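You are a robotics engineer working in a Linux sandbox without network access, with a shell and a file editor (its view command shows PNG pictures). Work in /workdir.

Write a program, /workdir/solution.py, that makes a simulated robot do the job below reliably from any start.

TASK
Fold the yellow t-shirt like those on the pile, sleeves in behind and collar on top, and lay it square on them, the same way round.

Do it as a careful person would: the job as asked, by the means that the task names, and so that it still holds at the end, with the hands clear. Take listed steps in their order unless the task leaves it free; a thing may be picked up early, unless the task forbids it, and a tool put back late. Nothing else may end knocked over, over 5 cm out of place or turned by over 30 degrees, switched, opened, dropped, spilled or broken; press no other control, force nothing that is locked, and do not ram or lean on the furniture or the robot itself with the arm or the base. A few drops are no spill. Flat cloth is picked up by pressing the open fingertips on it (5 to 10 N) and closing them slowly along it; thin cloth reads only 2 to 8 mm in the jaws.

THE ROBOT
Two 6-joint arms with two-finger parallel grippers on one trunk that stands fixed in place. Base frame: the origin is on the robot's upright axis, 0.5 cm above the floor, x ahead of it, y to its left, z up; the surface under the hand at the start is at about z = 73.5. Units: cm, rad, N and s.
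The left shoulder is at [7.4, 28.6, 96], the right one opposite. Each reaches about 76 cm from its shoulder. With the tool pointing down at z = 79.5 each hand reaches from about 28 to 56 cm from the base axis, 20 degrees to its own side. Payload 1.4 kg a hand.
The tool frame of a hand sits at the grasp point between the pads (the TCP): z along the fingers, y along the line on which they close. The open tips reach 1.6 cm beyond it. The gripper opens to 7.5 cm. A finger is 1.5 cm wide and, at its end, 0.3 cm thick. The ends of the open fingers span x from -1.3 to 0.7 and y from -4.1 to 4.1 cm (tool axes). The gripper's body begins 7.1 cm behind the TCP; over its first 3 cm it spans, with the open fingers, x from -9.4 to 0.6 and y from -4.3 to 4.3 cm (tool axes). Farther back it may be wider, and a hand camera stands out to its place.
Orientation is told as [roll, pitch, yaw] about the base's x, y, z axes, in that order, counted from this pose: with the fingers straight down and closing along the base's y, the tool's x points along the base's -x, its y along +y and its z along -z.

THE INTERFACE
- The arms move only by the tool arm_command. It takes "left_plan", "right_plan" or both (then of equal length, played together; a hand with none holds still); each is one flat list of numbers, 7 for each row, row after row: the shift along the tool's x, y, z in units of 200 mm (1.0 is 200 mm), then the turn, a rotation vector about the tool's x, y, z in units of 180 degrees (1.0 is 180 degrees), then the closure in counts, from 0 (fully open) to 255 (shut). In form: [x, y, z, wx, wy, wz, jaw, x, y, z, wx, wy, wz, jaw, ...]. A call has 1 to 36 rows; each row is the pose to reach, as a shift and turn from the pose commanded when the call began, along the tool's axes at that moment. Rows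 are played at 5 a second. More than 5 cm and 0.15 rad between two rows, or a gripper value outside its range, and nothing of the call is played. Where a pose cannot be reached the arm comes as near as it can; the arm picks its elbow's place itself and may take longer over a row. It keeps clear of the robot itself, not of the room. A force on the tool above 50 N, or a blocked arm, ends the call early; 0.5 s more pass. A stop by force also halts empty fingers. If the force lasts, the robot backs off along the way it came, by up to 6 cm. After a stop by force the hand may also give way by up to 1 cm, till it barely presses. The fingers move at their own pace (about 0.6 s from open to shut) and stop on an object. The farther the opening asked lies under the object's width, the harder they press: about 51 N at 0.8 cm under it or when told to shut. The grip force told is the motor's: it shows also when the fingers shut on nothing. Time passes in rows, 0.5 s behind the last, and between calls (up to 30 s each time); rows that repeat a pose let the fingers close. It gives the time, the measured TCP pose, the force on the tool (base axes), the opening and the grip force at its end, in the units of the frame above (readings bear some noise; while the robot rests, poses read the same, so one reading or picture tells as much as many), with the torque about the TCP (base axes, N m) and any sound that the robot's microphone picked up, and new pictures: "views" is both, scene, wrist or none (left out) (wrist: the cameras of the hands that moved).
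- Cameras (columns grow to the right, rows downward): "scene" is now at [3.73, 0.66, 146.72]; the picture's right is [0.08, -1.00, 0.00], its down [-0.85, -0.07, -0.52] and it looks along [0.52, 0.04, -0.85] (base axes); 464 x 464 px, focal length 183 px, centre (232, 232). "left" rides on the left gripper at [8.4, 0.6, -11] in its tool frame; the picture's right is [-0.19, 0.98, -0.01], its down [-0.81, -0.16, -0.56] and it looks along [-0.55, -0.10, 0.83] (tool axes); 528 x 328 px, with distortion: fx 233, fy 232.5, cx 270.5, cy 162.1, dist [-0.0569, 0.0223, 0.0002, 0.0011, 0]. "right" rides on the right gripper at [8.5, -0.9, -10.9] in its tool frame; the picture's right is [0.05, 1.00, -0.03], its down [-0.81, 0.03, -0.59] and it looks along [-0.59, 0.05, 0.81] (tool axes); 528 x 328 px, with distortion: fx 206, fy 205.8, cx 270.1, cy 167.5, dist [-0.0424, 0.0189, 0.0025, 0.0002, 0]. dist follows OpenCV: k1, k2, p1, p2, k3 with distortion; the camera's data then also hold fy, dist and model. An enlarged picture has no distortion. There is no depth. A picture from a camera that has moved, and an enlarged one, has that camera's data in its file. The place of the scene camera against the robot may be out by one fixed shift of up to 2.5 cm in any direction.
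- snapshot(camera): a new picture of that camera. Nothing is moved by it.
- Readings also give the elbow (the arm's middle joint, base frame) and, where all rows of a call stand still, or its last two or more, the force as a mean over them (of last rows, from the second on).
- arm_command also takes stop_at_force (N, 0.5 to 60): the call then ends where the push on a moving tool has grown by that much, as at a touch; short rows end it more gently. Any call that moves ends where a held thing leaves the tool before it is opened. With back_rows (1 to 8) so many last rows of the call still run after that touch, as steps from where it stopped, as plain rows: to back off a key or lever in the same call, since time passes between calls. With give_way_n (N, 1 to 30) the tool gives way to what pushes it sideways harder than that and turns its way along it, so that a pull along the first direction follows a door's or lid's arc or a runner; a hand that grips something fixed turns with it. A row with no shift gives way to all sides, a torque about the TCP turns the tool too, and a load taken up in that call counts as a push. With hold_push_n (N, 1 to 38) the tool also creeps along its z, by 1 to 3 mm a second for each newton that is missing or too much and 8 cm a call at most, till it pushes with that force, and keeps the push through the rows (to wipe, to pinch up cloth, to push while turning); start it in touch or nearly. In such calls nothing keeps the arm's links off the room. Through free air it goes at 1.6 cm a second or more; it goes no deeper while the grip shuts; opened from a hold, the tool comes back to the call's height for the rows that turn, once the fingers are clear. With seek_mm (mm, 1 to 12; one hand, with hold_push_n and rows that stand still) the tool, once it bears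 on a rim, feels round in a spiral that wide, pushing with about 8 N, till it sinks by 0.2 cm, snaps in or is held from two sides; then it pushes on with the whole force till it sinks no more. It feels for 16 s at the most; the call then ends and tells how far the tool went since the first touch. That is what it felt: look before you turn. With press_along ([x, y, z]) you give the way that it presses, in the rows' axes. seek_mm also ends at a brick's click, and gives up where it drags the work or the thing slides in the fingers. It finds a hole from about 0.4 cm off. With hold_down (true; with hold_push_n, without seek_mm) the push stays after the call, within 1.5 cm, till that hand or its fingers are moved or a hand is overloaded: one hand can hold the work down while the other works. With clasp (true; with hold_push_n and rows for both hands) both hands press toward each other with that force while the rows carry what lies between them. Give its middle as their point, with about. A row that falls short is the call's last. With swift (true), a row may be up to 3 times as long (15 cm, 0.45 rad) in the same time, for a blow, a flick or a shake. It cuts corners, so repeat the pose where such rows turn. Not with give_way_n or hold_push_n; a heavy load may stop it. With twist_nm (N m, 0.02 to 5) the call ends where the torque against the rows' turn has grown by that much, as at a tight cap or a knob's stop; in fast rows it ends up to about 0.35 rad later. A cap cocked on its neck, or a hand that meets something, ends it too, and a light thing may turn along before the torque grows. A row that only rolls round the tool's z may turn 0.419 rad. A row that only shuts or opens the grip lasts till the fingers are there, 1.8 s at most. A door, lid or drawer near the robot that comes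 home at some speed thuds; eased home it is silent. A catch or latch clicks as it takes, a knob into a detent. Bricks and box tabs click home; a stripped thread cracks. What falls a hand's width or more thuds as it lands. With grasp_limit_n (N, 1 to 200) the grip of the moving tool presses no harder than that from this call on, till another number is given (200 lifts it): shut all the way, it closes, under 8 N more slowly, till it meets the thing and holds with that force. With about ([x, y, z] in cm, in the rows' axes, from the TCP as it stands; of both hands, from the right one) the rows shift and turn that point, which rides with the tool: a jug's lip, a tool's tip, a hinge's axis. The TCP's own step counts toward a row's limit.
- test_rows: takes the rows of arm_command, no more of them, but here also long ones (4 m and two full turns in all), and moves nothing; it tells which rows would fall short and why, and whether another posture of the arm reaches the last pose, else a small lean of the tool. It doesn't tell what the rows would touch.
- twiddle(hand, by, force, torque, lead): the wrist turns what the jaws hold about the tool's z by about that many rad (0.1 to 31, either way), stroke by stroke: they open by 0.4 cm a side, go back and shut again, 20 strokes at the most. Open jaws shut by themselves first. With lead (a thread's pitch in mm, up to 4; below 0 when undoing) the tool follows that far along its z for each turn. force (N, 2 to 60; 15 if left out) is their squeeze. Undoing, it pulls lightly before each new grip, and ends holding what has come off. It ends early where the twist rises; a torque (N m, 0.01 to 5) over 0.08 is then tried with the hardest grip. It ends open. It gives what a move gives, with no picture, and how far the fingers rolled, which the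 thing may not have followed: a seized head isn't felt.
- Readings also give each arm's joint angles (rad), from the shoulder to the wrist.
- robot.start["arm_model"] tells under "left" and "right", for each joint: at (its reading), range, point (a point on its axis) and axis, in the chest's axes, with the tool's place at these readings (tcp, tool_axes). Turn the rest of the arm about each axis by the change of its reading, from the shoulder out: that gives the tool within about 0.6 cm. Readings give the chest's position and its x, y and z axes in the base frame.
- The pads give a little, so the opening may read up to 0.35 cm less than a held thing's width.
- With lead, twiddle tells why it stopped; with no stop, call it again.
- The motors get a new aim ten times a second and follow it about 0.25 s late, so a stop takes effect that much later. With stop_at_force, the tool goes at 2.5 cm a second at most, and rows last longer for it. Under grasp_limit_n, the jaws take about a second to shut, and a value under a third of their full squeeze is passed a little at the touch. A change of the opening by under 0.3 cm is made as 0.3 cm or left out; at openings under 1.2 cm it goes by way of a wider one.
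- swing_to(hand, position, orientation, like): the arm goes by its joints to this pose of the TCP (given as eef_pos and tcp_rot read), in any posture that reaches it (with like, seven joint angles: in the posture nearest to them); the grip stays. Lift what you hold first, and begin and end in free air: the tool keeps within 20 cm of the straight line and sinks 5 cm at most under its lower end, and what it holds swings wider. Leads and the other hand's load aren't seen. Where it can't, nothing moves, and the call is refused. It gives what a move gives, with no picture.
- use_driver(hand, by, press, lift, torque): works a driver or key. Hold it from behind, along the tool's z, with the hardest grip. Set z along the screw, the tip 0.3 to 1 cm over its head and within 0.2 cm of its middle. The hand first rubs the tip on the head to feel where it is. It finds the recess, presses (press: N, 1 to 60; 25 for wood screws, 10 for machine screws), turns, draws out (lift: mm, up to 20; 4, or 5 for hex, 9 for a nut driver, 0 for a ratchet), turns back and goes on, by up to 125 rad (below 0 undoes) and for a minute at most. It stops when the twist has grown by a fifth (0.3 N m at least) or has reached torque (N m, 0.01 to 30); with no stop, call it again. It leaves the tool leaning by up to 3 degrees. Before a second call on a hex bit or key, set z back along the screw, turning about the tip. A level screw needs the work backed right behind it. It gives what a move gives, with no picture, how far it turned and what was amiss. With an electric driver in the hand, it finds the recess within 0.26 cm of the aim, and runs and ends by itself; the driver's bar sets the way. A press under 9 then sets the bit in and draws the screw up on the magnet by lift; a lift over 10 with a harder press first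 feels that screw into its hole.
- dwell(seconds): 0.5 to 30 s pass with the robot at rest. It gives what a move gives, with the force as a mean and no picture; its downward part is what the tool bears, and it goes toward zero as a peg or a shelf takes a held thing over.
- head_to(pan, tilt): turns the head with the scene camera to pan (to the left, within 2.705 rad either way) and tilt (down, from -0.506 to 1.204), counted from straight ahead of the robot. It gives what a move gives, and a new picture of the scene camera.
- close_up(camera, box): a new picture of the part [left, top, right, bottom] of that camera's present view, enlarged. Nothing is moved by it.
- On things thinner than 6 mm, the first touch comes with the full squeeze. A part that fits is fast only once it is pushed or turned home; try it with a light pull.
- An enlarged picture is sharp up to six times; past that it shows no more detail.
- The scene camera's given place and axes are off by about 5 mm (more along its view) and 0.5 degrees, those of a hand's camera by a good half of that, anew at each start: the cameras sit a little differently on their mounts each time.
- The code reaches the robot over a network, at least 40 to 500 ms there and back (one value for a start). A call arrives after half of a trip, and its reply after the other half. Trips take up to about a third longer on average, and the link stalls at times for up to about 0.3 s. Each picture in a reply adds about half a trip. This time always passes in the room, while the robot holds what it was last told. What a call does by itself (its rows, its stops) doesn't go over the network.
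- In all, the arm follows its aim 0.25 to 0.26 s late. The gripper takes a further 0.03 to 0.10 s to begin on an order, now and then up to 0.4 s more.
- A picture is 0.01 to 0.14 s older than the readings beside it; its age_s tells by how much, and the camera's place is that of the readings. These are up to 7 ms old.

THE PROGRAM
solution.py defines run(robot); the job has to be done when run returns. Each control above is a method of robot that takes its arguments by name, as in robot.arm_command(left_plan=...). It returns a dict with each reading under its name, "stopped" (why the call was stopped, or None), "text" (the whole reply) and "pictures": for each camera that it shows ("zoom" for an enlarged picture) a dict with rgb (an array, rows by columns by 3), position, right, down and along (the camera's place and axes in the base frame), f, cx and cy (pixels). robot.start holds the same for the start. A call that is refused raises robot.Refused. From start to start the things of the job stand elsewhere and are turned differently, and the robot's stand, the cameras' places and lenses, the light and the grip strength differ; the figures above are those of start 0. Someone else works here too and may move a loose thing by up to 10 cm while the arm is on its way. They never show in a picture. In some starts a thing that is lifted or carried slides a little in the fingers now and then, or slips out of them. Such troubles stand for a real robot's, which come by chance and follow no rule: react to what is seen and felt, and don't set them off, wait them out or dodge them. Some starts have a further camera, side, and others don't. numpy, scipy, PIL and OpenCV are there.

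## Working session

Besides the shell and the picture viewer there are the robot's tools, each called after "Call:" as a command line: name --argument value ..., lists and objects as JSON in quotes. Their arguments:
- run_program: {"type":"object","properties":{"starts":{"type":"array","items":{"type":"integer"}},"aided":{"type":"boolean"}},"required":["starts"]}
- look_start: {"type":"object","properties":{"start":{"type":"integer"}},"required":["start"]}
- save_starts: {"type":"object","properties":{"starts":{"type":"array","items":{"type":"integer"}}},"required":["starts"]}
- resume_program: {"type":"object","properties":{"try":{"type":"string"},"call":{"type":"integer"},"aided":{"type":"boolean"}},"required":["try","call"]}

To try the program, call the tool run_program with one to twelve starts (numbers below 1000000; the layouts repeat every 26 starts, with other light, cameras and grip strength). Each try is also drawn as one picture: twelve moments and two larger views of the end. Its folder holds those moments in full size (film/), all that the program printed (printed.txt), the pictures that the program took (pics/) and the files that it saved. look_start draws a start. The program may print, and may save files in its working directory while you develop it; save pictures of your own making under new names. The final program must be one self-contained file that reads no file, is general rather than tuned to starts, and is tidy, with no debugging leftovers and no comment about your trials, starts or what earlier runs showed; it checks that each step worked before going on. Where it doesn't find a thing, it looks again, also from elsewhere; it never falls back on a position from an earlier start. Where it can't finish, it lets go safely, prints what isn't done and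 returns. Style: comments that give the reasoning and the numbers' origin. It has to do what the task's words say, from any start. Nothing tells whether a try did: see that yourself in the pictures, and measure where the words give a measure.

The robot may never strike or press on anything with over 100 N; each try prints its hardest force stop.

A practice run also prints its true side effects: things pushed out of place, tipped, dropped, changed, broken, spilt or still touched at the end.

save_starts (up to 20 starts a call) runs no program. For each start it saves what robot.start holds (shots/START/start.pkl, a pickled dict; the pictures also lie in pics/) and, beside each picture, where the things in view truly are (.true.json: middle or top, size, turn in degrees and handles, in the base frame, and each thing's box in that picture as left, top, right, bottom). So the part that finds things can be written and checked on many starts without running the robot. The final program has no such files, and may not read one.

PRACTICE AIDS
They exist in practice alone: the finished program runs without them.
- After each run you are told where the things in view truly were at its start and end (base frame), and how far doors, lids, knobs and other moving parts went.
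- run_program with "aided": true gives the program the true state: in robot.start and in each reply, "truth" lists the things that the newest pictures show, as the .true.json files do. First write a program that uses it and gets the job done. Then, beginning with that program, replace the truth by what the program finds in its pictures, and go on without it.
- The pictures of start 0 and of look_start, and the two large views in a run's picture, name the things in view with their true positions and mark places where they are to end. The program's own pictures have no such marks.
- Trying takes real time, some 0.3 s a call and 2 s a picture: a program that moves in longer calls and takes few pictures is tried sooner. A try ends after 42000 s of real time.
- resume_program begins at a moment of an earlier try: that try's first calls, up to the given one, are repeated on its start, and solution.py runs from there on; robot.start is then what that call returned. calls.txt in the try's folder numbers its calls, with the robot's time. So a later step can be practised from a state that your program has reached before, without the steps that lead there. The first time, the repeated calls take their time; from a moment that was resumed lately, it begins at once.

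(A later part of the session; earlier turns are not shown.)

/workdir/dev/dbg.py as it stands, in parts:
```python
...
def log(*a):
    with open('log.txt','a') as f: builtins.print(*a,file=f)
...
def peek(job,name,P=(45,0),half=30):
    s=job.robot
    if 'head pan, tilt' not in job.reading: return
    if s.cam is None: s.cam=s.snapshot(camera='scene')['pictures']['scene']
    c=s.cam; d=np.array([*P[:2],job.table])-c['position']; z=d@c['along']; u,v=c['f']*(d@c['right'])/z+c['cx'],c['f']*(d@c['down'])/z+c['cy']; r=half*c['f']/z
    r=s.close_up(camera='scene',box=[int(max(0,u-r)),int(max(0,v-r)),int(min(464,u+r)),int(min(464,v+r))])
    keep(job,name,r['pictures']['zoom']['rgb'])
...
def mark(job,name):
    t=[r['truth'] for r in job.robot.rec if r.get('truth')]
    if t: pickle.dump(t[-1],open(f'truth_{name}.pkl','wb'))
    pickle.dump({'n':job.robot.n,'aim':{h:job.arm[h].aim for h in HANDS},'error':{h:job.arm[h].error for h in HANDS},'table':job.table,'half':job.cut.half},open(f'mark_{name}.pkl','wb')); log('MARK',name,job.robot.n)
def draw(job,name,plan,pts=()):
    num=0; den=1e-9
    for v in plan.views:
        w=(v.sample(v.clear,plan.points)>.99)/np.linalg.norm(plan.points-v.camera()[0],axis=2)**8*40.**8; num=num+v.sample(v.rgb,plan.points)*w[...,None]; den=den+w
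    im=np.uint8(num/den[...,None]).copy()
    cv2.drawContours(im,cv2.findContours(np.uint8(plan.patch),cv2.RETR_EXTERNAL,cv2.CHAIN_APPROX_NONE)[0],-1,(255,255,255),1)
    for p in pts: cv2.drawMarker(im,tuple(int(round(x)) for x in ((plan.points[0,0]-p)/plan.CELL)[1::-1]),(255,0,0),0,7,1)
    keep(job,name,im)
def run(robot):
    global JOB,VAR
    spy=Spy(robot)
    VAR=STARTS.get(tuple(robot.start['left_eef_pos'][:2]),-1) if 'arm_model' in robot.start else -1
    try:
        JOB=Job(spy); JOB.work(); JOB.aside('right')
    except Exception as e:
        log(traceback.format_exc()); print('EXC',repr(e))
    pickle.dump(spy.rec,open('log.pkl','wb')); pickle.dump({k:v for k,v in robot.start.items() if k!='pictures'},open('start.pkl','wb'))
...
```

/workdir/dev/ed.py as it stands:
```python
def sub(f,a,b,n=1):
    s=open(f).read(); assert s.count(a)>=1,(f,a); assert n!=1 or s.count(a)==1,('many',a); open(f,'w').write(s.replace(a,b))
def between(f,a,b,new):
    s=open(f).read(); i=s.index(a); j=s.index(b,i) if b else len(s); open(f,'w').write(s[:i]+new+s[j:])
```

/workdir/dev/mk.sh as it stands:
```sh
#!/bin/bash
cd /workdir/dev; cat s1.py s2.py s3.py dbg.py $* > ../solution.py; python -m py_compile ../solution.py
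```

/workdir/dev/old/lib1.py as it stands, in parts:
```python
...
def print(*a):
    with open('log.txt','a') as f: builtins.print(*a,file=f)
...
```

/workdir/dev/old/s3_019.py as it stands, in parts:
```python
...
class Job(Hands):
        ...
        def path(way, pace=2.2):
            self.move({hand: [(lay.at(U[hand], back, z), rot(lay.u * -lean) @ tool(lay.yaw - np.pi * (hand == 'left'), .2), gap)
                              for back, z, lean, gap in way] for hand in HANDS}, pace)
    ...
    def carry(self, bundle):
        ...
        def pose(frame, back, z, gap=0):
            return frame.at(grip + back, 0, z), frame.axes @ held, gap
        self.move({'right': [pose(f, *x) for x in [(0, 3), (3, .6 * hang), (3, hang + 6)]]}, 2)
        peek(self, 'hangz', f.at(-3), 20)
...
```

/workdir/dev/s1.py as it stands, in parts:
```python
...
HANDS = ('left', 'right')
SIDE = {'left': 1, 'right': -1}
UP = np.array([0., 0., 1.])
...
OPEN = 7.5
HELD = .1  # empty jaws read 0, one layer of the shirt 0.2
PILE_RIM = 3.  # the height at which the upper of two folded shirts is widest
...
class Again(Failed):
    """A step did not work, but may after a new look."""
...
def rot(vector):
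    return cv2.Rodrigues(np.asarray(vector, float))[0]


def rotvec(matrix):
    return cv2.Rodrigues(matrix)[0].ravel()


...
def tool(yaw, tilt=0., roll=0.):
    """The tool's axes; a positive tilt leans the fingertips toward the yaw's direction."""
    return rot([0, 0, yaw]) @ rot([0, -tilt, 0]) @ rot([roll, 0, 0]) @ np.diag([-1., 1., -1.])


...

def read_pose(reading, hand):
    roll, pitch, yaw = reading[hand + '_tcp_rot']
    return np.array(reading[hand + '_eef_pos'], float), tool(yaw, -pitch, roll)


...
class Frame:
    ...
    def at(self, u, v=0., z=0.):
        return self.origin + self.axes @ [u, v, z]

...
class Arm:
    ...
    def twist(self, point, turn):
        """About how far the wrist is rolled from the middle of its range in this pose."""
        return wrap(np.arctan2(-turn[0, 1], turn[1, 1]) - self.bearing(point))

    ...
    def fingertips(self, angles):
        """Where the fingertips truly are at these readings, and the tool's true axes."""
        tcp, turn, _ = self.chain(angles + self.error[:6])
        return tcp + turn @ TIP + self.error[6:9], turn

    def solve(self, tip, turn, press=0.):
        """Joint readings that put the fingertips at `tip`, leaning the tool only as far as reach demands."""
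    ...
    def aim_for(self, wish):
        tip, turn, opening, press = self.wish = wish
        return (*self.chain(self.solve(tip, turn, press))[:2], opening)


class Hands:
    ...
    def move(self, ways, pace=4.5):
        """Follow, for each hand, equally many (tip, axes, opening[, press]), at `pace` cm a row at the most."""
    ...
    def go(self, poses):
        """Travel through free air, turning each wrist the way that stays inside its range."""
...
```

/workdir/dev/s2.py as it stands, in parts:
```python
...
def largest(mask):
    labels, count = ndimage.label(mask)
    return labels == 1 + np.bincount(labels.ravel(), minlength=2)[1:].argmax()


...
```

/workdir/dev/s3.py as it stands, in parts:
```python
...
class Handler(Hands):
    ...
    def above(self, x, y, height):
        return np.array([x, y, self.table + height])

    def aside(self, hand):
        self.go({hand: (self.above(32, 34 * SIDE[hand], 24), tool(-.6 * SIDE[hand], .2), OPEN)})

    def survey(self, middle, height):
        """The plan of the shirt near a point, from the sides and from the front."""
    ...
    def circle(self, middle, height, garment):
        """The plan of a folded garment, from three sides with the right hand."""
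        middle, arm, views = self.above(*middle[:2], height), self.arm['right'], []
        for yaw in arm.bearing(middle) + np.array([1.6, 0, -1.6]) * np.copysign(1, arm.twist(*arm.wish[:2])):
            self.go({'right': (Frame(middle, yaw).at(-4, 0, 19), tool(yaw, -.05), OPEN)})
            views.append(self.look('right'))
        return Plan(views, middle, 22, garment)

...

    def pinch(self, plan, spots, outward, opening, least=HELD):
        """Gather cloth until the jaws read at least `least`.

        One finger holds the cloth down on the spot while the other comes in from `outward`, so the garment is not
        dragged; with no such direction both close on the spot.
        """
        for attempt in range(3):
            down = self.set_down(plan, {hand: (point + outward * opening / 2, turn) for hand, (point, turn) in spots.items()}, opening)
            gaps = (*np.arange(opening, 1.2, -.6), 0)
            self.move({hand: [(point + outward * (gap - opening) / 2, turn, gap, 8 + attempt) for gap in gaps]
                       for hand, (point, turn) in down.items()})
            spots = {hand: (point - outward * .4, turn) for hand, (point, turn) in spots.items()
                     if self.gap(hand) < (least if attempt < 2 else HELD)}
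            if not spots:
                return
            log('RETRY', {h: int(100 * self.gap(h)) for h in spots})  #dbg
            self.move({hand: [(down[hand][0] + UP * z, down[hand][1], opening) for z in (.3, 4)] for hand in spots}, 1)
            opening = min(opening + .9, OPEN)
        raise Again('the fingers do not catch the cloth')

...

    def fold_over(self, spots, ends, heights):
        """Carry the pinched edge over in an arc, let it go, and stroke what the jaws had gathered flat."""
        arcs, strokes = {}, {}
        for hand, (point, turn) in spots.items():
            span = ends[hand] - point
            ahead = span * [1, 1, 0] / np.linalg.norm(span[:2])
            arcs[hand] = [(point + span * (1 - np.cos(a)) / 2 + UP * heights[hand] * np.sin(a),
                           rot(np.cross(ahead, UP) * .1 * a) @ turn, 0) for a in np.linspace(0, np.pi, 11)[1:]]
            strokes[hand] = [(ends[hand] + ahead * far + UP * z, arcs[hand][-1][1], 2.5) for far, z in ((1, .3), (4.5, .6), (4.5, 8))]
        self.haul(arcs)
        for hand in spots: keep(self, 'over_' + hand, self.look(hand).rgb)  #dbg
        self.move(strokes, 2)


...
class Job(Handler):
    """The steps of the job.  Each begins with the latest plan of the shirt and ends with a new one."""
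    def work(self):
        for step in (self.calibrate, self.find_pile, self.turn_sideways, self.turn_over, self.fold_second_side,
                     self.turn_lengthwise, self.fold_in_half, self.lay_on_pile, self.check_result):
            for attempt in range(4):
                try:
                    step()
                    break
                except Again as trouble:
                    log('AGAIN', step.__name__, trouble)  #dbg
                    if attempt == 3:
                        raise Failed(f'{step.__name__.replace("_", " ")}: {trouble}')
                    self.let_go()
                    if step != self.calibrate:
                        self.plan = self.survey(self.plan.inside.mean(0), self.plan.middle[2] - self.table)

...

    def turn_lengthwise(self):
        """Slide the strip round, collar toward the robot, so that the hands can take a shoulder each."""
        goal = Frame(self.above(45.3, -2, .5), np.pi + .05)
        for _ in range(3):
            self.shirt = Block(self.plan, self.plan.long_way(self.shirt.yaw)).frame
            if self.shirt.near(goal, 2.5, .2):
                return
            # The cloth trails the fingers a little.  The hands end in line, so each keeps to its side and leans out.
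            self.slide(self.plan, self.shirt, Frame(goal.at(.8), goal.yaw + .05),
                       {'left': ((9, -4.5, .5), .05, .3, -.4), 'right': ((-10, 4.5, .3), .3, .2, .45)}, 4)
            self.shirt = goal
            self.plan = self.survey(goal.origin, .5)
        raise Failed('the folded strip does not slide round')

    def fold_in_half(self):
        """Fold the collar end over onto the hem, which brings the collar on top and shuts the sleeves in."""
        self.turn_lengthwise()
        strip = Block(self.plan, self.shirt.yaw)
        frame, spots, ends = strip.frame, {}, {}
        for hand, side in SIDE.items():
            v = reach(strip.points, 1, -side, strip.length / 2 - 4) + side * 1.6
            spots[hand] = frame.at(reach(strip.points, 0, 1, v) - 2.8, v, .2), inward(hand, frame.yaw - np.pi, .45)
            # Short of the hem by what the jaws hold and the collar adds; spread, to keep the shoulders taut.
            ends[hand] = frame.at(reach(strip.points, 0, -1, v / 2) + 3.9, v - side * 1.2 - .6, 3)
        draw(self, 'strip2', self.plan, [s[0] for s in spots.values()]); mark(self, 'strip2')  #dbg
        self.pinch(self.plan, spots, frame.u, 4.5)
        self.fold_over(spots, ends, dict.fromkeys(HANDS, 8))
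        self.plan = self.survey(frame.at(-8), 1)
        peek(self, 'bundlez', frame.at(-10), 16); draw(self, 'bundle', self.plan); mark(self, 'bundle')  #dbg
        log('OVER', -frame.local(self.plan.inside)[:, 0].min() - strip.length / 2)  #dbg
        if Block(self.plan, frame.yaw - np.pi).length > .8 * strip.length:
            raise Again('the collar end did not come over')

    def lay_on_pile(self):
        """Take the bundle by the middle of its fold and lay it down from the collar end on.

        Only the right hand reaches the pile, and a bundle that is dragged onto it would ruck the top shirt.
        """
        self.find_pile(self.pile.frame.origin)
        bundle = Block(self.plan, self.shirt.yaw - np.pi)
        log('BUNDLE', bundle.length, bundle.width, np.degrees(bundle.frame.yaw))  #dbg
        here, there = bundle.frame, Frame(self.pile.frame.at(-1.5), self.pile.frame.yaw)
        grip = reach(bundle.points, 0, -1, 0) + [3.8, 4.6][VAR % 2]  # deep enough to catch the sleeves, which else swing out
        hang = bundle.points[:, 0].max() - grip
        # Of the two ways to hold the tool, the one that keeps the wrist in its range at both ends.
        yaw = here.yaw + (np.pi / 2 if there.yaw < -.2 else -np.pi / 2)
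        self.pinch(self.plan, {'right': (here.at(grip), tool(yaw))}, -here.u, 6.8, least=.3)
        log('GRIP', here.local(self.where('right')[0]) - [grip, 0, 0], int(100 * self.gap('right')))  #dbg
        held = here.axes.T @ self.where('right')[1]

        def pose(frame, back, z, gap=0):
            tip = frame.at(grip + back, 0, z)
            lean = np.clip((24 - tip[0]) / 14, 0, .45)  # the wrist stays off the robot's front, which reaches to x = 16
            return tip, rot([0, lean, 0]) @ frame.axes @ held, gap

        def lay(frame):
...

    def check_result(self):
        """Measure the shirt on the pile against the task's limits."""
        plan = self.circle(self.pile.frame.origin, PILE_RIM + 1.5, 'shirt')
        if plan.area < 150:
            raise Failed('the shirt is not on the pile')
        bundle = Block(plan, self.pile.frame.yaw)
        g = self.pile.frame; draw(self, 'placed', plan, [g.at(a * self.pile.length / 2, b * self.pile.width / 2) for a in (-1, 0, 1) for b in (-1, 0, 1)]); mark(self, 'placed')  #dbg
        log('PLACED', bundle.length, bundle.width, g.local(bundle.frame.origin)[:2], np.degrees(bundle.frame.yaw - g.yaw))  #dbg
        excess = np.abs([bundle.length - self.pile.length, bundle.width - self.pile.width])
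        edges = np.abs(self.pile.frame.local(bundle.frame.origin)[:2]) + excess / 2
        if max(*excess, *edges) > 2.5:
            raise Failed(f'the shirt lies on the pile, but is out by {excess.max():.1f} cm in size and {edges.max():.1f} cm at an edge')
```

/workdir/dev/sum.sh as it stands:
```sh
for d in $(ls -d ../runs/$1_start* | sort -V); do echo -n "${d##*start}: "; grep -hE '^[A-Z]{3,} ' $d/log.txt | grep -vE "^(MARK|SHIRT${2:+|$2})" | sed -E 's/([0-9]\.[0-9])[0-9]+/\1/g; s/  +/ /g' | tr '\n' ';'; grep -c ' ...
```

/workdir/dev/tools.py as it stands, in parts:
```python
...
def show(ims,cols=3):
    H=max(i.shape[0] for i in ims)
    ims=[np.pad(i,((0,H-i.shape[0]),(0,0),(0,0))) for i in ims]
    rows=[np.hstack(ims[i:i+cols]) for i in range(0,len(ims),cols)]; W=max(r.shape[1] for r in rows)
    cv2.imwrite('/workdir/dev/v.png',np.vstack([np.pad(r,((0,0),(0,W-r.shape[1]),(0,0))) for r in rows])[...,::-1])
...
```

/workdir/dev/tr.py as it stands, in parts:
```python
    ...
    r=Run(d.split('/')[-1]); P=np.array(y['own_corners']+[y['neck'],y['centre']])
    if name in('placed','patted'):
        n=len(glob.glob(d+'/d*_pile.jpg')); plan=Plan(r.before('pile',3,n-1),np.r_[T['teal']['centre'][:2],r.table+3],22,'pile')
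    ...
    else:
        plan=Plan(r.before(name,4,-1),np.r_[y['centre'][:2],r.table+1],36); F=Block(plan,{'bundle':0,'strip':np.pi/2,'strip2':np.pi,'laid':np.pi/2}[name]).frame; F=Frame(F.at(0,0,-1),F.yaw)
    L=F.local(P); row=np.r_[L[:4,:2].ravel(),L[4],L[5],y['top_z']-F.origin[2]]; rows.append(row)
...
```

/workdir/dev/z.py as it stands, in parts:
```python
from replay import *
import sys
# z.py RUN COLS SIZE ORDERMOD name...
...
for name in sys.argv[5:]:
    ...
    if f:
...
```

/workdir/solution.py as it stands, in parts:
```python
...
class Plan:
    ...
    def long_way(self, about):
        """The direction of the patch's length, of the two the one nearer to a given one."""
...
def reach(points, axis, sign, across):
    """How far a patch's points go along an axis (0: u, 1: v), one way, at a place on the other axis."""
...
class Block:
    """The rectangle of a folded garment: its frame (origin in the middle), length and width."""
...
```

View /workdir/dev/v.png

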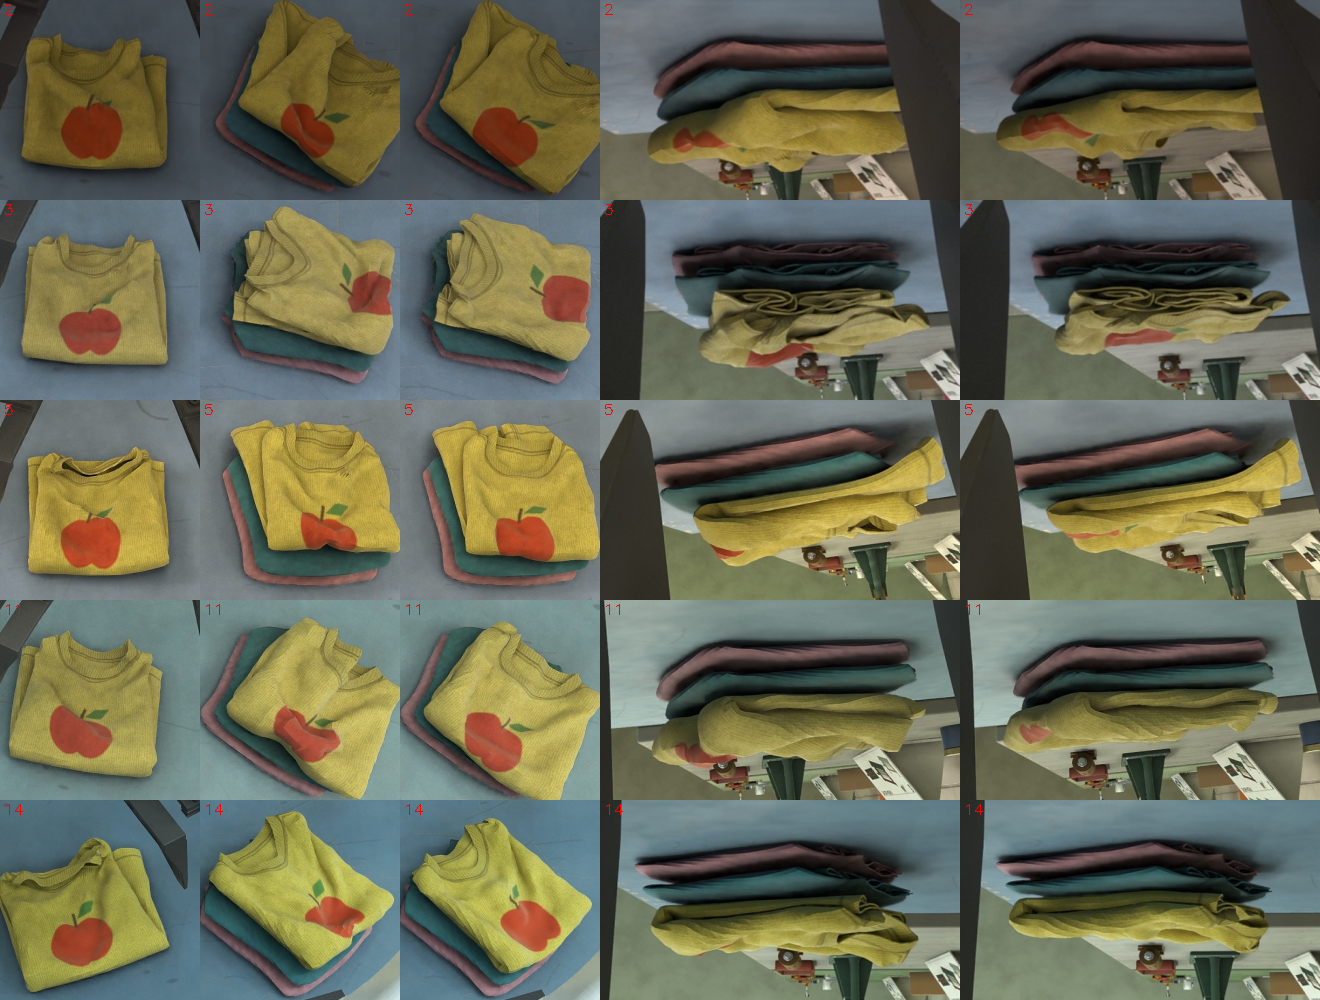

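```bash
cd /workdir/dev; python - <<'E'
from ed import *
sub('s1.py',"HELD = .1  # empty jaws read 0, one layer of the shirt 0.2","HELD = .05  # empty jaws read 0, one layer of the shirt 0.1, a ridge of it 0.2")
sub('s1.py',"def read_pose(","""def off_plate(tip, turn):
    \"\"\"These axes, with the wrist leaning forward as far as it takes to stay off the plate that the arms stand on.\"\"\"
    # The ends of the gripper's rail and the back of its camera, from the fingertips.  The plate reaches to x = 15.7
    # and z = 90; 1.5 and 3 cm are added to that.
    corners = np.array([(x, y, -10) for x in (-9, 1) for y in (-7.3, 7.3)] + [(11, y, -12.6) for y in (-2.5, 2.5)])
    for lean in np.arange(0, .7, .02):
        x, _, z = (tip + corners @ (rot([0, lean, 0]) @ turn).T).T
        if np.all(x + np.maximum(z - 93, 0) > 17.2):
            break
    return rot([0, lean, 0]) @ turn


def read_pose(""")
sub('s1.py',"self.solve(tip, turn, press))[:2]","self.solve(tip, off_plate(tip, turn), press))[:2]")
sub('s3.py',"opening, least=HELD):","opening, least=.12):")
sub('s3.py',"    def fold_over(self","""    def pat(self, spots, openings, force):
        \"\"\"Press on each hand's spots in turn, opening the fingers there; this cloth keeps a crease that is pressed in.\"\"\"
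        first, last = openings
        self.go({hand: (row[0][0] + UP * 7, row[0][1], first) for hand, row in spots.items()})
        pats = ((4, first, 0), (0, first, force), *((0, gap, force) for gap in np.arange(last, first - .1, -1.2)[::-1]), (4, last, 0))
        self.move({hand: [(point + UP * z, turn, gap, press) for point, turn in row for z, gap, press in pats]
                   + [(row[-1][0] + UP * 8, row[-1][1], last)] for hand, row in spots.items()}, 1.7)

    def fold_over(self""")
sub('s3.py',"for far, z in ((1, .3), (4.5, .6), (4.5, 8))]","for far, z in ((.5, .3 - dip), (5, .5 - dip), (5, 8))]")
sub('s3.py',"def fold_over(self, spots, ends, heights):","def fold_over(self, spots, ends, heights, dip=0.):")
sub('s3.py',"dict.fromkeys(HANDS, 8))","dict.fromkeys(HANDS, 8), 1.8)")
sub('s3.py',"self.turn_lengthwise, self.fold_in_half, self.lay_on_pile,","self.crease_sides, self.fold_in_half, self.lay_on_pile, self.smooth,")
sub('s3.py',"    def turn_lengthwise(self):","""    def crease_sides(self):
        \"\"\"Press both side folds flat, so that they stay shut when the shirt is lifted.\"\"\"
        strip = Block(self.plan, self.plan.long_way(self.shirt.yaw))
        spots = {hand: [] for hand in HANDS}
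        stations = [(8.6, 12.4), (7, 13)][VAR % 2]
        for edge in (1, -1):
            for far in stations[::edge]:
                for hand, side in SIDE.items():
                    point = strip.frame.at(far * side, reach(strip.points, 1, edge, far * side) - edge * 1.4)
                    spots[hand].append((point, tool(strip.frame.yaw - np.pi / 2, .15 - .15 * edge)))
        self.pat(spots, [(OPEN, OPEN), (1.5, OPEN)][VAR % 2], [8, 5][VAR % 2])
        self.plan = self.survey(strip.frame.origin, .5)
        draw(self, 'creased', self.plan); mark(self, 'creased'); log('WIDTH', strip.width, Block(self.plan, strip.frame.yaw).width)  #dbg

    def turn_lengthwise(self):""")
sub('s3.py',"""            raise Again('the collar end did not come over')
""","""            raise Again('the collar end did not come over')
        if VAR // 2 % 2:
            bundle = Block(self.plan, frame.yaw - np.pi)
            self.aside('left')
            self.pat({'right': [(bundle.frame.at(1.8 - bundle.length / 2, v), tool(bundle.frame.yaw)) for v in (3.2, 0, -3.2)]}, (OPEN, OPEN), 6)
            self.plan = self.survey(bundle.frame.origin, 1)
            peek(self, 'flatz', frame.at(-10), 16); draw(self, 'flat', self.plan); mark(self, 'flat')  #dbg
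""")
sub('s3.py',"""            tip = frame.at(grip + back, 0, z)
            lean = np.clip((24 - tip[0]) / 14, 0, .45)  # the wrist stays off the robot's front, which reaches to x = 16
            return tip, rot([0, lean, 0]) @ frame.axes @ held, gap
""","""            return frame.at(grip + back, 0, z), frame.axes @ held, gap
""")
sub('s3.py',"[3.8, 4.6][VAR % 2]","4.6")
sub('s3.py',"    def check_result(self):","""    def smooth(self):
        \"\"\"Press out what the jaws and the hanging left in the top of the shirt.\"\"\"
        plan = self.circle(self.pile.frame.origin, PILE_RIM + 1.5, 'shirt')
        draw(self, 'unpatted', plan); mark(self, 'unpatted')  #dbg
        frame = Block(plan, self.pile.frame.yaw).frame
        turn = min((tool(frame.yaw), tool(frame.yaw + np.pi)), key=lambda turn: abs(self.arm['right'].twist(frame.origin, turn)))
        self.pat({'right': [(frame.at(u, 0, -.5), turn) for u in (-5.5, -1, 4)]}, (5, OPEN), 3)

    def check_result(self):""")
sub('tr.py',"('placed','patted')","('placed','patted','unpatted')")
sub('tr.py',"{'bundle':0,","{'bundle':0,'flat':0,'creased':np.pi/2,")
sub('dbg.py',"-1) if 'arm_model'","int(robot.start['left_eef_pos'][0]*100)%12) if 'arm_model'")
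E
cat > x2.py <<'E'

_cr=Job.check_result
def check_result(self):
    try: _cr(self)
    except Failed as e: print(e)
    self.go({'right': (self.above(30, -60, 28), tool(-.5, .2), OPEN)})
    peek(self,'placedz',self.pile.frame.origin*1.05,19)
Job.check_result=check_result
E
./mk.sh x2.py; python - <<'E'
import sys; sys.path.insert(0,'/workdir')
from solution import *
for x in (30,27,24,21,19):
    print(x,[round(float(np.linalg.norm(rotvec(off_plate(np.array([x,-30,z]),R)@R.T))),2) for z,R in ((79,tool(1.57)),(79,tool(-1.57)),(79,tool(0)),(74,tool(1.57,.45)),(74,tool(-.3,.3)),(95,tool(0,.3)),(92,tool(0,-.05)))])
E
```

```text
30 [0.0, 0.0, 0.0, 0.0, 0.16, 0.0, 0.0]
27 [0.0, 0.0, 0.1, 0.0, 0.4, 0.0, 0.0]
24 [0.06, 0.06, 0.26, 0.06, 0.62, 0.0, 0.0]
21 [0.32, 0.32, 0.38, 0.38, 0.68, 0.0, 0.0]
19 [0.5, 0.5, 0.48, 0.56, 0.68, 0.08, 0.0]
```

Call:
run_program --starts '[0,1,2,3,5,6,8,9,11,12,14,15]' --aided true

```text
start 0: the program ran to its end; ended at 335 s after 203 calls; force stops 0; side effects: none; picture: runs/023_start0/film.png
truly, at the start (base frame, cm): yellow t-shirt middle [49.4, -4.1, 73.7], its own corners (two of the hem, then the upper outer ends) [[29.2, 11.4, 73.6], [28.6, -18.7, 73.7], [59.1, -27.3, 73.8], [60.0, 18.7, 73.8]], the middle of its top edge [67.4, -4.4, 73.6], 100% lying open; folded teal t-shirt middle [29.6, -41.2, 76.4]; folded pink t-shirt middle [29.0, -40.7, 74.4]
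truly, at the end (base frame, cm): yellow t-shirt middle [28.4, -42.4, 78.5], its own corners (two of the hem, then the upper outer ends) [[39.7, -39.5, 78.1], [37.5, -45.0, 78.4], [32.6, -39.4, 78.1], [29.3, -47.6, 79.7]], the middle of its top edge [36.4, -44.9, 78.6], 27% lying open; folded teal t-shirt middle [29.6, -41.2, 76.3]; folded pink t-shirt middle [29.0, -40.7, 74.4]; table bell middle [50.6, -66.4, 78.4], turned 57.0 degrees
EXC Failed('the pile and its collar are not to be made out')

start 1: the program ran to its end; ended at 381 s after 183 calls; force stops 0; side effects: none; picture: runs/023_start1/film.png
truly, at the start (base frame, cm): yellow t-shirt middle [45.6, -3.5, 73.3], its own corners (two of the hem, then the upper outer ends) [[27.1, 13.9, 73.3], [23.5, -16.0, 73.3], [52.9, -27.6, 73.4], [58.4, 18.1, 73.4]], the middle of its top edge [63.5, -5.7, 73.3], 100% lying open; folded teal t-shirt middle [36.0, -47.8, 76.0]; folded pink t-shirt middle [35.7, -47.0, 74.0]
truly, at the end (base frame, cm): yellow t-shirt middle [34.4, -47.7, 77.8], its own corners (two of the hem, then the upper outer ends) [[43.7, -49.9, 77.7], [39.7, -53.5, 77.9], [38.3, -44.1, 77.6], [35.1, -54.1, 77.8]], the middle of its top edge [41.8, -54.0, 77.1], 27% lying open; folded teal t-shirt middle [35.9, -47.8, 75.7]; folded pink t-shirt middle [35.7, -47.0, 74.0]

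start 2: the program ran to its end; ended at 311 s after 193 calls; force stops 0; side effects: none; picture: runs/023_start2/film.png
truly, at the start (base frame, cm): yellow t-shirt middle [47.0, -2.8, 74.0], its own corners (two of the hem, then the upper outer ends) [[29.4, 15.5, 73.9], [24.3, -14.2, 74.0], [53.1, -27.2, 74.0], [60.8, 18.2, 74.0]], the middle of its top edge [64.8, -5.8, 73.9], 100% lying open; folded teal t-shirt middle [36.2, -37.6, 76.7]; folded pink t-shirt middle [36.0, -36.8, 74.7]
truly, at the end (base frame, cm): yellow t-shirt middle [35.5, -37.9, 78.6], its own corners (two of the hem, then the upper outer ends) [[46.4, -38.5, 78.9], [40.2, -46.2, 77.8], [40.1, -35.2, 78.5], [35.6, -43.5, 78.5]], the middle of its top edge [43.5, -42.9, 78.6], 26% lying open; folded teal t-shirt middle [36.2, -37.6, 76.4]; folded pink t-shirt middle [36.0, -36.8, 74.6]

start 3: the program ran to its end; ended at 296 s after 193 calls; force stops 0; side effects: none; picture: runs/023_start3/film.png
truly, at the start (base frame, cm): yellow t-shirt middle [46.9, 0.1, 74.3], its own corners (two of the hem, then the upper outer ends) [[25.7, 14.1, 74.2], [27.3, -16.0, 74.3], [58.2, -22.3, 74.4], [55.8, 23.6, 74.4]], the middle of its top edge [64.9, 1.1, 74.2], 100% lying open; table bell middle [30.4, 43.4, 79.0], turned 31.0 degrees; folded teal t-shirt middle [33.7, -35.5, 77.0]; folded pink t-shirt middle [33.0, -36.0, 75.0]
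truly, at the end (base frame, cm): yellow t-shirt middle [34.2, -35.3, 78.6], its own corners (two of the hem, then the upper outer ends) [[32.3, -25.2, 79.4], [37.6, -26.3, 78.9], [30.5, -33.8, 77.5], [38.2, -33.4, 78.4]], the middle of its top edge [34.9, -27.9, 80.2], 23% lying open; folded teal t-shirt middle [33.7, -35.6, 76.5]; folded pink t-shirt middle [33.0, -36.0, 74.8]; table bell middle [30.4, 43.4, 79.0], turned 31.0 degrees

start 5: the program ran to its end; ended at 353 s after 183 calls; force stops 0; side effects: none; picture: runs/023_start5/film.png
truly, at the start (base frame, cm): yellow t-shirt middle [43.2, 2.6, 74.0], its own corners (two of the hem, then the upper outer ends) [[24.4, 19.8, 74.0], [21.2, -10.1, 74.0], [50.7, -21.4, 74.1], [55.7, 24.4, 74.1]], the middle of its top edge [61.1, 0.6, 74.0], 100% lying open; folded teal t-shirt middle [33.1, -34.7, 76.7]; folded pink t-shirt middle [32.5, -34.2, 74.7]; table bell middle [32.7, 43.9, 78.7], turned -160.0 degrees
truly, at the end (base frame, cm): yellow t-shirt middle [31.3, -36.1, 78.0], its own corners (two of the hem, then the upper outer ends) [[39.8, -36.6, 78.5], [39.2, -38.0, 78.2], [29.7, -32.3, 77.5], [33.0, -42.4, 78.1]], the middle of its top edge [40.6, -38.5, 78.6], 24% lying open; folded teal t-shirt middle [33.1, -34.8, 76.3]; folded pink t-shirt middle [32.5, -34.2, 74.6]; table bell middle [32.7, 43.9, 78.7], turned -160.0 degrees; tin pail middle [60.4, -60.2, 81.3], turned -78.0 degrees

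start 6: the program ran to its end; ended at 280 s after 193 calls; force stops 0; side effects: none; picture: runs/023_start6/film.png
truly, at the start (base frame, cm): yellow t-shirt middle [40.0, 2.7, 75.0], its own corners (two of the hem, then the upper outer ends) [[17.9, 15.2, 75.0], [21.5, -14.7, 75.0], [52.8, -19.0, 75.1], [47.3, 26.7, 75.1]], the middle of its top edge [57.9, 4.8, 74.9], 100% lying open; folded teal t-shirt middle [33.0, -38.6, 77.7]; folded pink t-shirt middle [32.4, -38.1, 75.7]
truly, at the end (base frame, cm): yellow t-shirt middle [31.8, -39.1, 79.1], its own corners (two of the hem, then the upper outer ends) [[41.1, -35.1, 79.7], [39.0, -41.9, 79.3], [34.1, -34.9, 79.4], [34.5, -44.3, 79.0]], the middle of its top edge [41.1, -41.5, 78.8], 26% lying open; folded teal t-shirt middle [33.0, -38.5, 77.3]; folded pink t-shirt middle [32.4, -38.0, 75.6]; bluing bottle middle [43.7, -66.0, 81.8], turned 72.0 degrees; canning jar middle [62.7, -57.1, 81.1], turned -168.0 degrees; starch packet middle [68.4, 51.8, 83.8], turned -70.0 degrees

start 8: the program ran to its end; ended at 341 s after 183 calls; force stops 0; side effects: none; picture: runs/023_start8/film.png
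truly, at the start (base frame, cm): yellow t-shirt middle [42.4, -10.3, 73.5], its own corners (two of the hem, then the upper outer ends) [[21.3, 3.9, 73.5], [22.7, -26.2, 73.5], [53.6, -32.8, 73.6], [51.5, 13.2, 73.6]], the middle of its top edge [60.4, -9.5, 73.5], 100% lying open; folded teal t-shirt middle [24.2, -54.4, 76.2]; folded pink t-shirt middle [24.1, -53.6, 74.3]
truly, at the end (base frame, cm): yellow t-shirt middle [23.5, -53.8, 77.9], its own corners (two of the hem, then the upper outer ends) [[33.9, -58.1, 77.9], [25.6, -61.4, 77.7], [28.2, -53.8, 77.2], [22.2, -59.3, 77.9]], the middle of its top edge [29.0, -61.4, 77.5], 26% lying open; folded teal t-shirt middle [24.3, -54.3, 75.8]; folded pink t-shirt middle [24.2, -53.5, 74.1]

start 9: the program ran to its end; ended at 358 s after 203 calls; force stops 0; side effects: none; picture: runs/023_start9/film.png
truly, at the start (base frame, cm): yellow t-shirt middle [45.2, 1.1, 73.8], its own corners (two of the hem, then the upper outer ends) [[31.0, 22.2, 73.8], [20.8, -6.1, 73.8], [46.9, -24.0, 73.9], [62.5, 19.3, 73.9]], the middle of its top edge [62.2, -5.0, 73.8], 100% lying open; folded teal t-shirt middle [27.6, -31.0, 76.5]; folded pink t-shirt middle [26.9, -30.6, 74.6]
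truly, at the end (base frame, cm): yellow t-shirt middle [26.9, -31.9, 79.0], its own corners (two of the hem, then the upper outer ends) [[35.7, -26.6, 78.7], [36.3, -34.1, 79.0], [26.4, -28.2, 78.7], [30.4, -34.7, 79.9]], the middle of its top edge [35.6, -30.9, 80.0], 24% lying open; folded teal t-shirt middle [27.6, -31.0, 76.4]; folded pink t-shirt middle [26.8, -30.5, 74.5]; table bell middle [27.0, -59.7, 78.5], turned -37.0 degrees
EXC Failed('the pile and its collar are not to be made out')

start 11: the program ran to its end; ended at 324 s after 193 calls; force stops 0; side effects: none; picture: runs/023_start11/film.png
truly, at the start (base frame, cm): yellow t-shirt middle [44.3, 5.1, 74.2], its own corners (two of the hem, then the upper outer ends) [[21.2, 15.7, 74.2], [27.3, -13.8, 74.3], [58.9, -15.4, 74.3], [49.6, 29.7, 74.3]], the middle of its top edge [62.0, 8.7, 74.2], 100% lying open; folded teal t-shirt middle [34.4, -43.3, 76.9]; folded pink t-shirt middle [34.0, -42.5, 75.0]; detergent jug middle [50.8, 54.3, 86.0], turned -97.0 degrees
truly, at the end (base frame, cm): yellow t-shirt middle [33.2, -44.6, 78.4], its own corners (two of the hem, then the upper outer ends) [[43.8, -44.3, 78.1], [38.0, -50.1, 78.3], [36.1, -42.8, 77.6], [34.9, -50.8, 78.2]], the middle of its top edge [40.9, -50.9, 77.9], 28% lying open; folded teal t-shirt middle [34.3, -43.4, 76.5]; folded pink t-shirt middle [34.0, -42.5, 74.8]; detergent jug middle [50.8, 54.3, 86.0], turned -97.0 degrees

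start 12: the program ran to its end; ended at 275 s after 183 calls; force stops 0; side effects: none; picture: runs/023_start12/film.png
truly, at the start (base frame, cm): yellow t-shirt middle [44.1, -6.3, 74.3], its own corners (two of the hem, then the upper outer ends) [[26.1, 11.7, 74.2], [21.6, -18.1, 74.3], [50.6, -30.6, 74.3], [57.6, 15.0, 74.3]], the middle of its top edge [61.9, -9.0, 74.2], 100% lying open; folded teal t-shirt middle [33.4, -44.9, 76.9]; folded pink t-shirt middle [32.7, -45.3, 75.0]; descaler canister middle [47.1, 37.6, 80.0], turned 19.0 degrees
truly, at the end (base frame, cm): yellow t-shirt middle [33.5, -47.4, 78.4], its own corners (two of the hem, then the upper outer ends) [[34.3, -38.2, 78.1], [37.3, -41.8, 78.5], [31.5, -42.9, 78.5], [39.9, -45.2, 78.4]], the middle of its top edge [38.9, -40.3, 78.1], 27% lying open; folded teal t-shirt middle [33.4, -45.0, 76.6]; descaler canister middle [47.1, 37.6, 80.0], turned 19.0 degrees; folded pink t-shirt middle [32.7, -45.3, 74.9]

start 14: the program ran to its end; ended at 311 s after 193 calls; force stops 0; side effects: none; picture: runs/023_start14/film.png
truly, at the start (base frame, cm): yellow t-shirt middle [43.0, -7.6, 74.1], its own corners (two of the hem, then the upper outer ends) [[23.9, 9.1, 74.0], [21.4, -20.9, 74.1], [51.2, -31.3, 74.1], [55.0, 14.5, 74.1]], the middle of its top edge [61.0, -9.1, 74.0], 100% lying open; folded teal t-shirt middle [31.4, -48.7, 76.7]; folded pink t-shirt middle [30.6, -48.5, 74.8]; detergent jug middle [43.7, 39.9, 85.8], turned 159.0 degrees
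truly, at the end (base frame, cm): yellow t-shirt middle [32.8, -50.9, 78.1], its own corners (two of the hem, then the upper outer ends) [[41.4, -43.9, 78.0], [43.4, -48.8, 77.8], [35.8, -50.7, 77.4], [34.3, -56.4, 79.4]], the middle of its top edge [39.5, -49.0, 78.6], 26% lying open; detergent jug middle [43.7, 39.9, 85.8], turned 159.0 degrees; folded teal t-shirt middle [31.4, -48.9, 76.3]; folded pink t-shirt middle [30.6, -48.5, 74.6]; table bell middle [64.2, -51.3, 78.7], turned 75.0 degrees

start 15: the program ran to its end; ended at 390 s after 204 calls; force stops 0; side effects: none; picture: runs/023_start15/film.png
truly, at the start (base frame, cm): yellow t-shirt middle [48.7, -4.6, 74.1], its own corners (two of the hem, then the upper outer ends) [[25.8, 6.3, 74.1], [31.5, -23.3, 74.1], [63.1, -25.2, 74.2], [54.2, 20.0, 74.2]], the middle of its top edge [66.4, -1.1, 74.0], 100% lying open; folded teal t-shirt middle [37.0, -36.8, 76.8]; folded pink t-shirt middle [36.4, -36.2, 74.8]
truly, at the end (base frame, cm): yellow t-shirt middle [33.8, -36.4, 78.1], its own corners (two of the hem, then the upper outer ends) [[46.5, -35.9, 79.7], [45.9, -37.5, 79.0], [29.2, -34.4, 77.1], [32.4, -43.4, 78.1]], the middle of its top edge [40.0, -41.6, 79.3], 26% lying open; folded teal t-shirt middle [37.0, -37.1, 76.3]; folded pink t-shirt middle [36.5, -36.3, 74.7]
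```

```bash
cd /workdir/dev; ./sum.sh 023 'PILE|EDGES|AGAIN' | cut -c1-200; for s in 0 9; do grep -B1 -m1 'stopped in' ../runs/023_start$s/log.txt | cut -c1-230; done; python tr.py 023 flat bundle unpatted| grep -vE '^ *[0-9]'; python tr.py 023 placed; python z.py 023 6 220 4 bundlez placedz
```

```text
0: WIDTH 15.2 15.8;OVER 4.5;BUNDLE 18.7 14.9 0.3;GRIP [-0.7 -0.1 0.3] 50;0
1: WIDTH 16.0 16.5;OVER 2.3;BUNDLE 19.5 17.5 4.8;GRIP [-2. -0.2 -0.7] 61;PLACED 18.4 16.3 [-0.4 -0.3] -4.3;0
2: WIDTH 16.5 16.9;OVER 4.0;BUNDLE 19.3 18.7 -1.6;GRIP [-1.9 -0.3 -0.9] 43;PLACED 17.9 15.8 [ 0.5 -0.2] -0.5;0
3: WIDTH 16.7 16.9;OVER 1.9;BUNDLE 17.7 17.4 2.8;GRIP [-1.5 -0.2 -0.2] 53;PLACED 18.2 15.3 [0.9 0.3] 14.0;0
5: WIDTH 15.2 15.1;OVER 3.5;BUNDLE 19.4 16.2 1.1;GRIP [-1.8 -0.1 -0.1] 78;PLACED 17.9 15.3 [-0.7 -1.1] -11.4;0
6: WIDTH 16.7 17.4;OVER 1.7;BUNDLE 20.1 17.7 0.5;GRIP [-1.5 -0.3 -0.4] 62;PLACED 18.5 16.5 [-0.4 -0.4] -8.6;0
8: WIDTH 16.9 17.5;OVER 2.6;BUNDLE 18.8 17.4 3.6;GRIP [-1.9 -0.2 -0.4] 38;PLACED 18.0 16.5 [0. 0.1] -7.8;0
9: WIDTH 17.7 17.6;OVER 2.5;BUNDLE 17.9 18.5 0.5;GRIP [-1.5 -0.4 -0.6] 62;0
11: WIDTH 16.7 17.1;OVER 4.1;BUNDLE 19.7 17.6 2.6;GRIP [-1.8 -0.1 -0.5] 48;PLACED 19.5 16.6 [ 0.4 -1.4] -5.6;0
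12: WIDTH 16.8 17.2;OVER 3.0;BUNDLE 19.4 17.5 1.2;GRIP [-1.3 -0.1 0. ] 44;PLACED 18.1 17.1 [-1.7 -1.2] -6.3;0
14: WIDTH 14.5 15.1;OVER 2.0;BUNDLE 17.4 16.0 -7.4;GRIP [-1.6 -0.2 -0.6] 69;PLACED 19.0 15.6 [ 1.5 -1.8] -5.1;0
15: WIDTH 16.5 16.5;RETRY {'right': 0};OVER 0.3;BUNDLE 19.2 17.6 3.3;GRIP [-0.9 -0.4 -0.4] 72;PLACED 19.2 17.0 [-1.4 -0.4] 3.7;6
163 lay/haul [1614s t=272.8]  |r [ 20.9 -42.    5.3] lean20 lev-20 F[0.2 0.  2. ] o0.48 
165 lay_on_pile/lay [1672s t=274.8] stopped in row 4 (right hand): the arm was blocked (arm near the robot's body); the commanded pose is now the measured one |r [ 18.8 -41.9   5.1] lean30 lev-28 F[ 1.  -0.6 -0.1] o4.98 ['stops so
163 lay/haul [1728s t=292.0]  |r [ 21.8 -32.8   5.3] lean16 lev-16 F[0.7 0.3 1.8] o0.45 
165 lay_on_pile/lay [1788s t=294.2] stopped in row 4 (right hand): the arm was blocked (arm near the robot's body); the commanded pose is now the measured one |r [ 19.3 -33.1   5.8] lean28 lev-26 F[ 1.3 -0.7  1.4] o5.01 ['stops so
flat
med hem [8.3 5.0 6.5 -3.5] slv [-0.3 3.6 1.8 -4.4] neck [7.9 -0.7 1.9] c [-0.9 0.5 1.9] top [4.7]
std hem [1.4 0.8 1.6 1.3] slv [2.2 1.9 1.0 0.8] neck [1.5 1.4 0.9] c [0.8 0.3 0.1] top [0.6]
bundle
med hem [7.6 3.8 6.0 -3.8] slv [-0.2 4.0 2.0 -4.6] neck [8.2 -0.7 1.6] c [-1.4 0.1 2.0] top [4.5]
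std hem [1.3 1.6 1.4 1.1] slv [2.4 1.4 1.0 0.9] neck [1.5 1.2 1.4] c [0.8 0.5 0.3] top [0.8]
unpatted
med hem [9.3 2.9 6.5 -3.7] slv [1.3 2.7 2.1 -6.1] neck [8.2 -3.3 1.4] c [-1.0 -0.8 1.4] top [4.5]
std hem [1.5 1.8 2.0 1.8] slv [3.3 2.0 2.3 0.9] neck [1.9 1.1 1.0] c [1.1 0.7 0.2] top [0.4]
placed
  1 hem [7.9 1.6 5.9 -3.4] slv [0.5 4.4 2.1 -6.0] neck [8.0 -2.9 0.4] c [-1.4 -0.6 1.1] top [3.3]
  2 hem [9.4 4.2 7.7 -5.6] slv [2.2 4.0 2.3 -5.5] neck [9.0 -1.1 1.2] c [-0.5 -0.6 1.2] top [3.5]
  3 hem [10.0 3.3 9.9 -2.1] slv [1.2 3.5 3.0 -4.0] neck [7.8 0.3 2.7] c [0.4 -0.4 1.1] top [3.9]
  5 hem [6.6 -2.2 5.9 -3.6] slv [-3.2 2.7 -0.6 -7.6] neck [7.2 -4.2 1.3] c [-1.9 -1.2 0.7] top [2.9]
  6 hem [8.1 3.4 6.0 -3.4] slv [1.1 3.6 1.5 -5.8] neck [8.1 -3.0 0.5] c [-1.2 -0.6 0.8] top [3.1]
  8 hem [9.6 3.7 5.8 -4.3] slv [2.5 3.0 1.9 -5.1] neck [8.3 -2.0 0.7] c [-0.9 -0.2 1.1] top [3.7]
 11 hem [9.0 3.2 6.2 -4.5] slv [1.4 1.3 3.7 -6.4] neck [9.2 -4.0 0.4] c [-0.5 -1.6 0.9] top [3.8]
 12 hem [6.6 1.7 4.4 -2.4] slv [1.2 2.6 2.3 -6.1] neck [6.4 -3.3 0.5] c [-2.2 -1.0 0.8] top [3.4]
 14 hem [11.2 0.5 11.0 -4.8] slv [3.3 -3.4 -0.4 -8.0] neck [7.4 -3.4 1.3] c [0.5 -2.4 0.8] top [3.0]
 15 hem [9.4 2.0 8.9 0.4] slv [-8.0 2.0 -4.0 -6.7] neck [3.4 -4.2 2.0] c [-3.2 0.4 0.8] top [3.4]
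med hem [9.2 2.6 6.1 -3.5] slv [1.2 2.9 2.0 -6.0] neck [7.9 -3.1 0.9] c [-1.1 -0.6 0.9] top [3.4]
std hem [1.4 1.8 2.0 1.6] slv [3.2 2.1 2.2 1.1] neck [1.6 1.4 0.7] c [1.1 0.7 0.2] top [0.3]
```

View /workdir/dev/v.png

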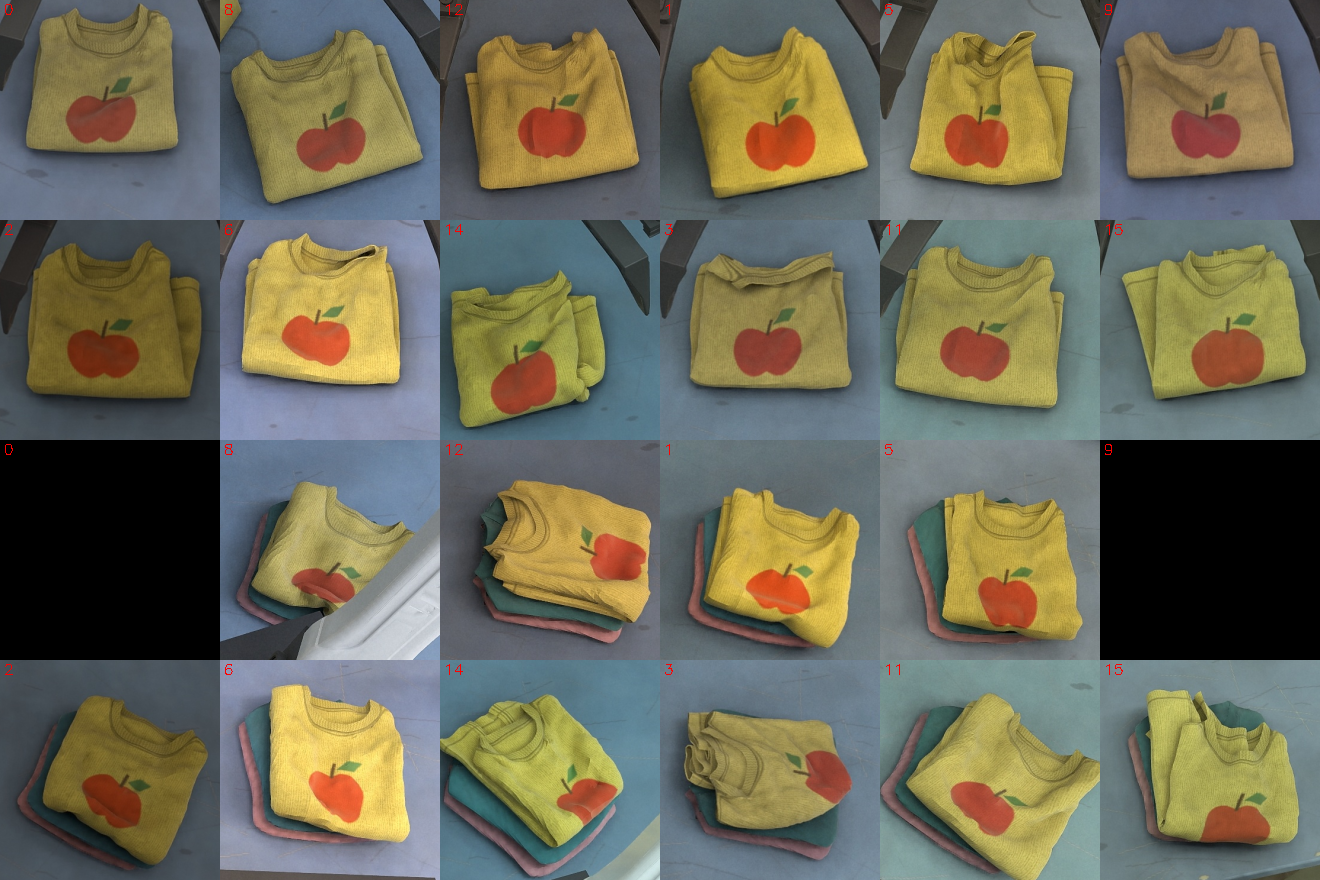

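```bash
cd /workdir/dev; cat > st.py <<'E'
from replay import *
import sys
# st.py RUN starts,.. name..
ims=[]
for s in sys.argv[2].split(','):
    for k in sys.argv[3:]:
        f=sorted(glob.glob(f'/workdir/runs/{sys.argv[1]}_start{s}/d*_{k}.jpg'))
        if not f: ims.append(np.zeros((220,220,3),np.uint8)); continue
        im=cv2.imread(f[-1])[...,::-1]
        if im.shape[1]==528: im=im[:300,120:420]
        elif not k.endswith('z'):
            m=largest(im[...,1].astype(int)-im[...,2]>35); r,c=np.int32(ndimage.center_of_mass(m)); h=int((15 if k in('bundle','placed','flat','unpatted') else 23)/.15); im=np.pad(im,((h,h),(h,h),(0,0)))[r:r+2*h,c:c+2*h]
        im=cv2.resize(im,(220,220),interpolation=cv2.INTER_AREA); cv2.putText(im,s,(3,14),0,.5,(255,0,0),1); ims.append(im)
show(ims,6 if 6%(len(sys.argv)-3)==0 else len(sys.argv)-3)
E
python st.py 023 3,5,14,15 laid strip creased strip2 over_left over_right
```

```text
(no output)
```

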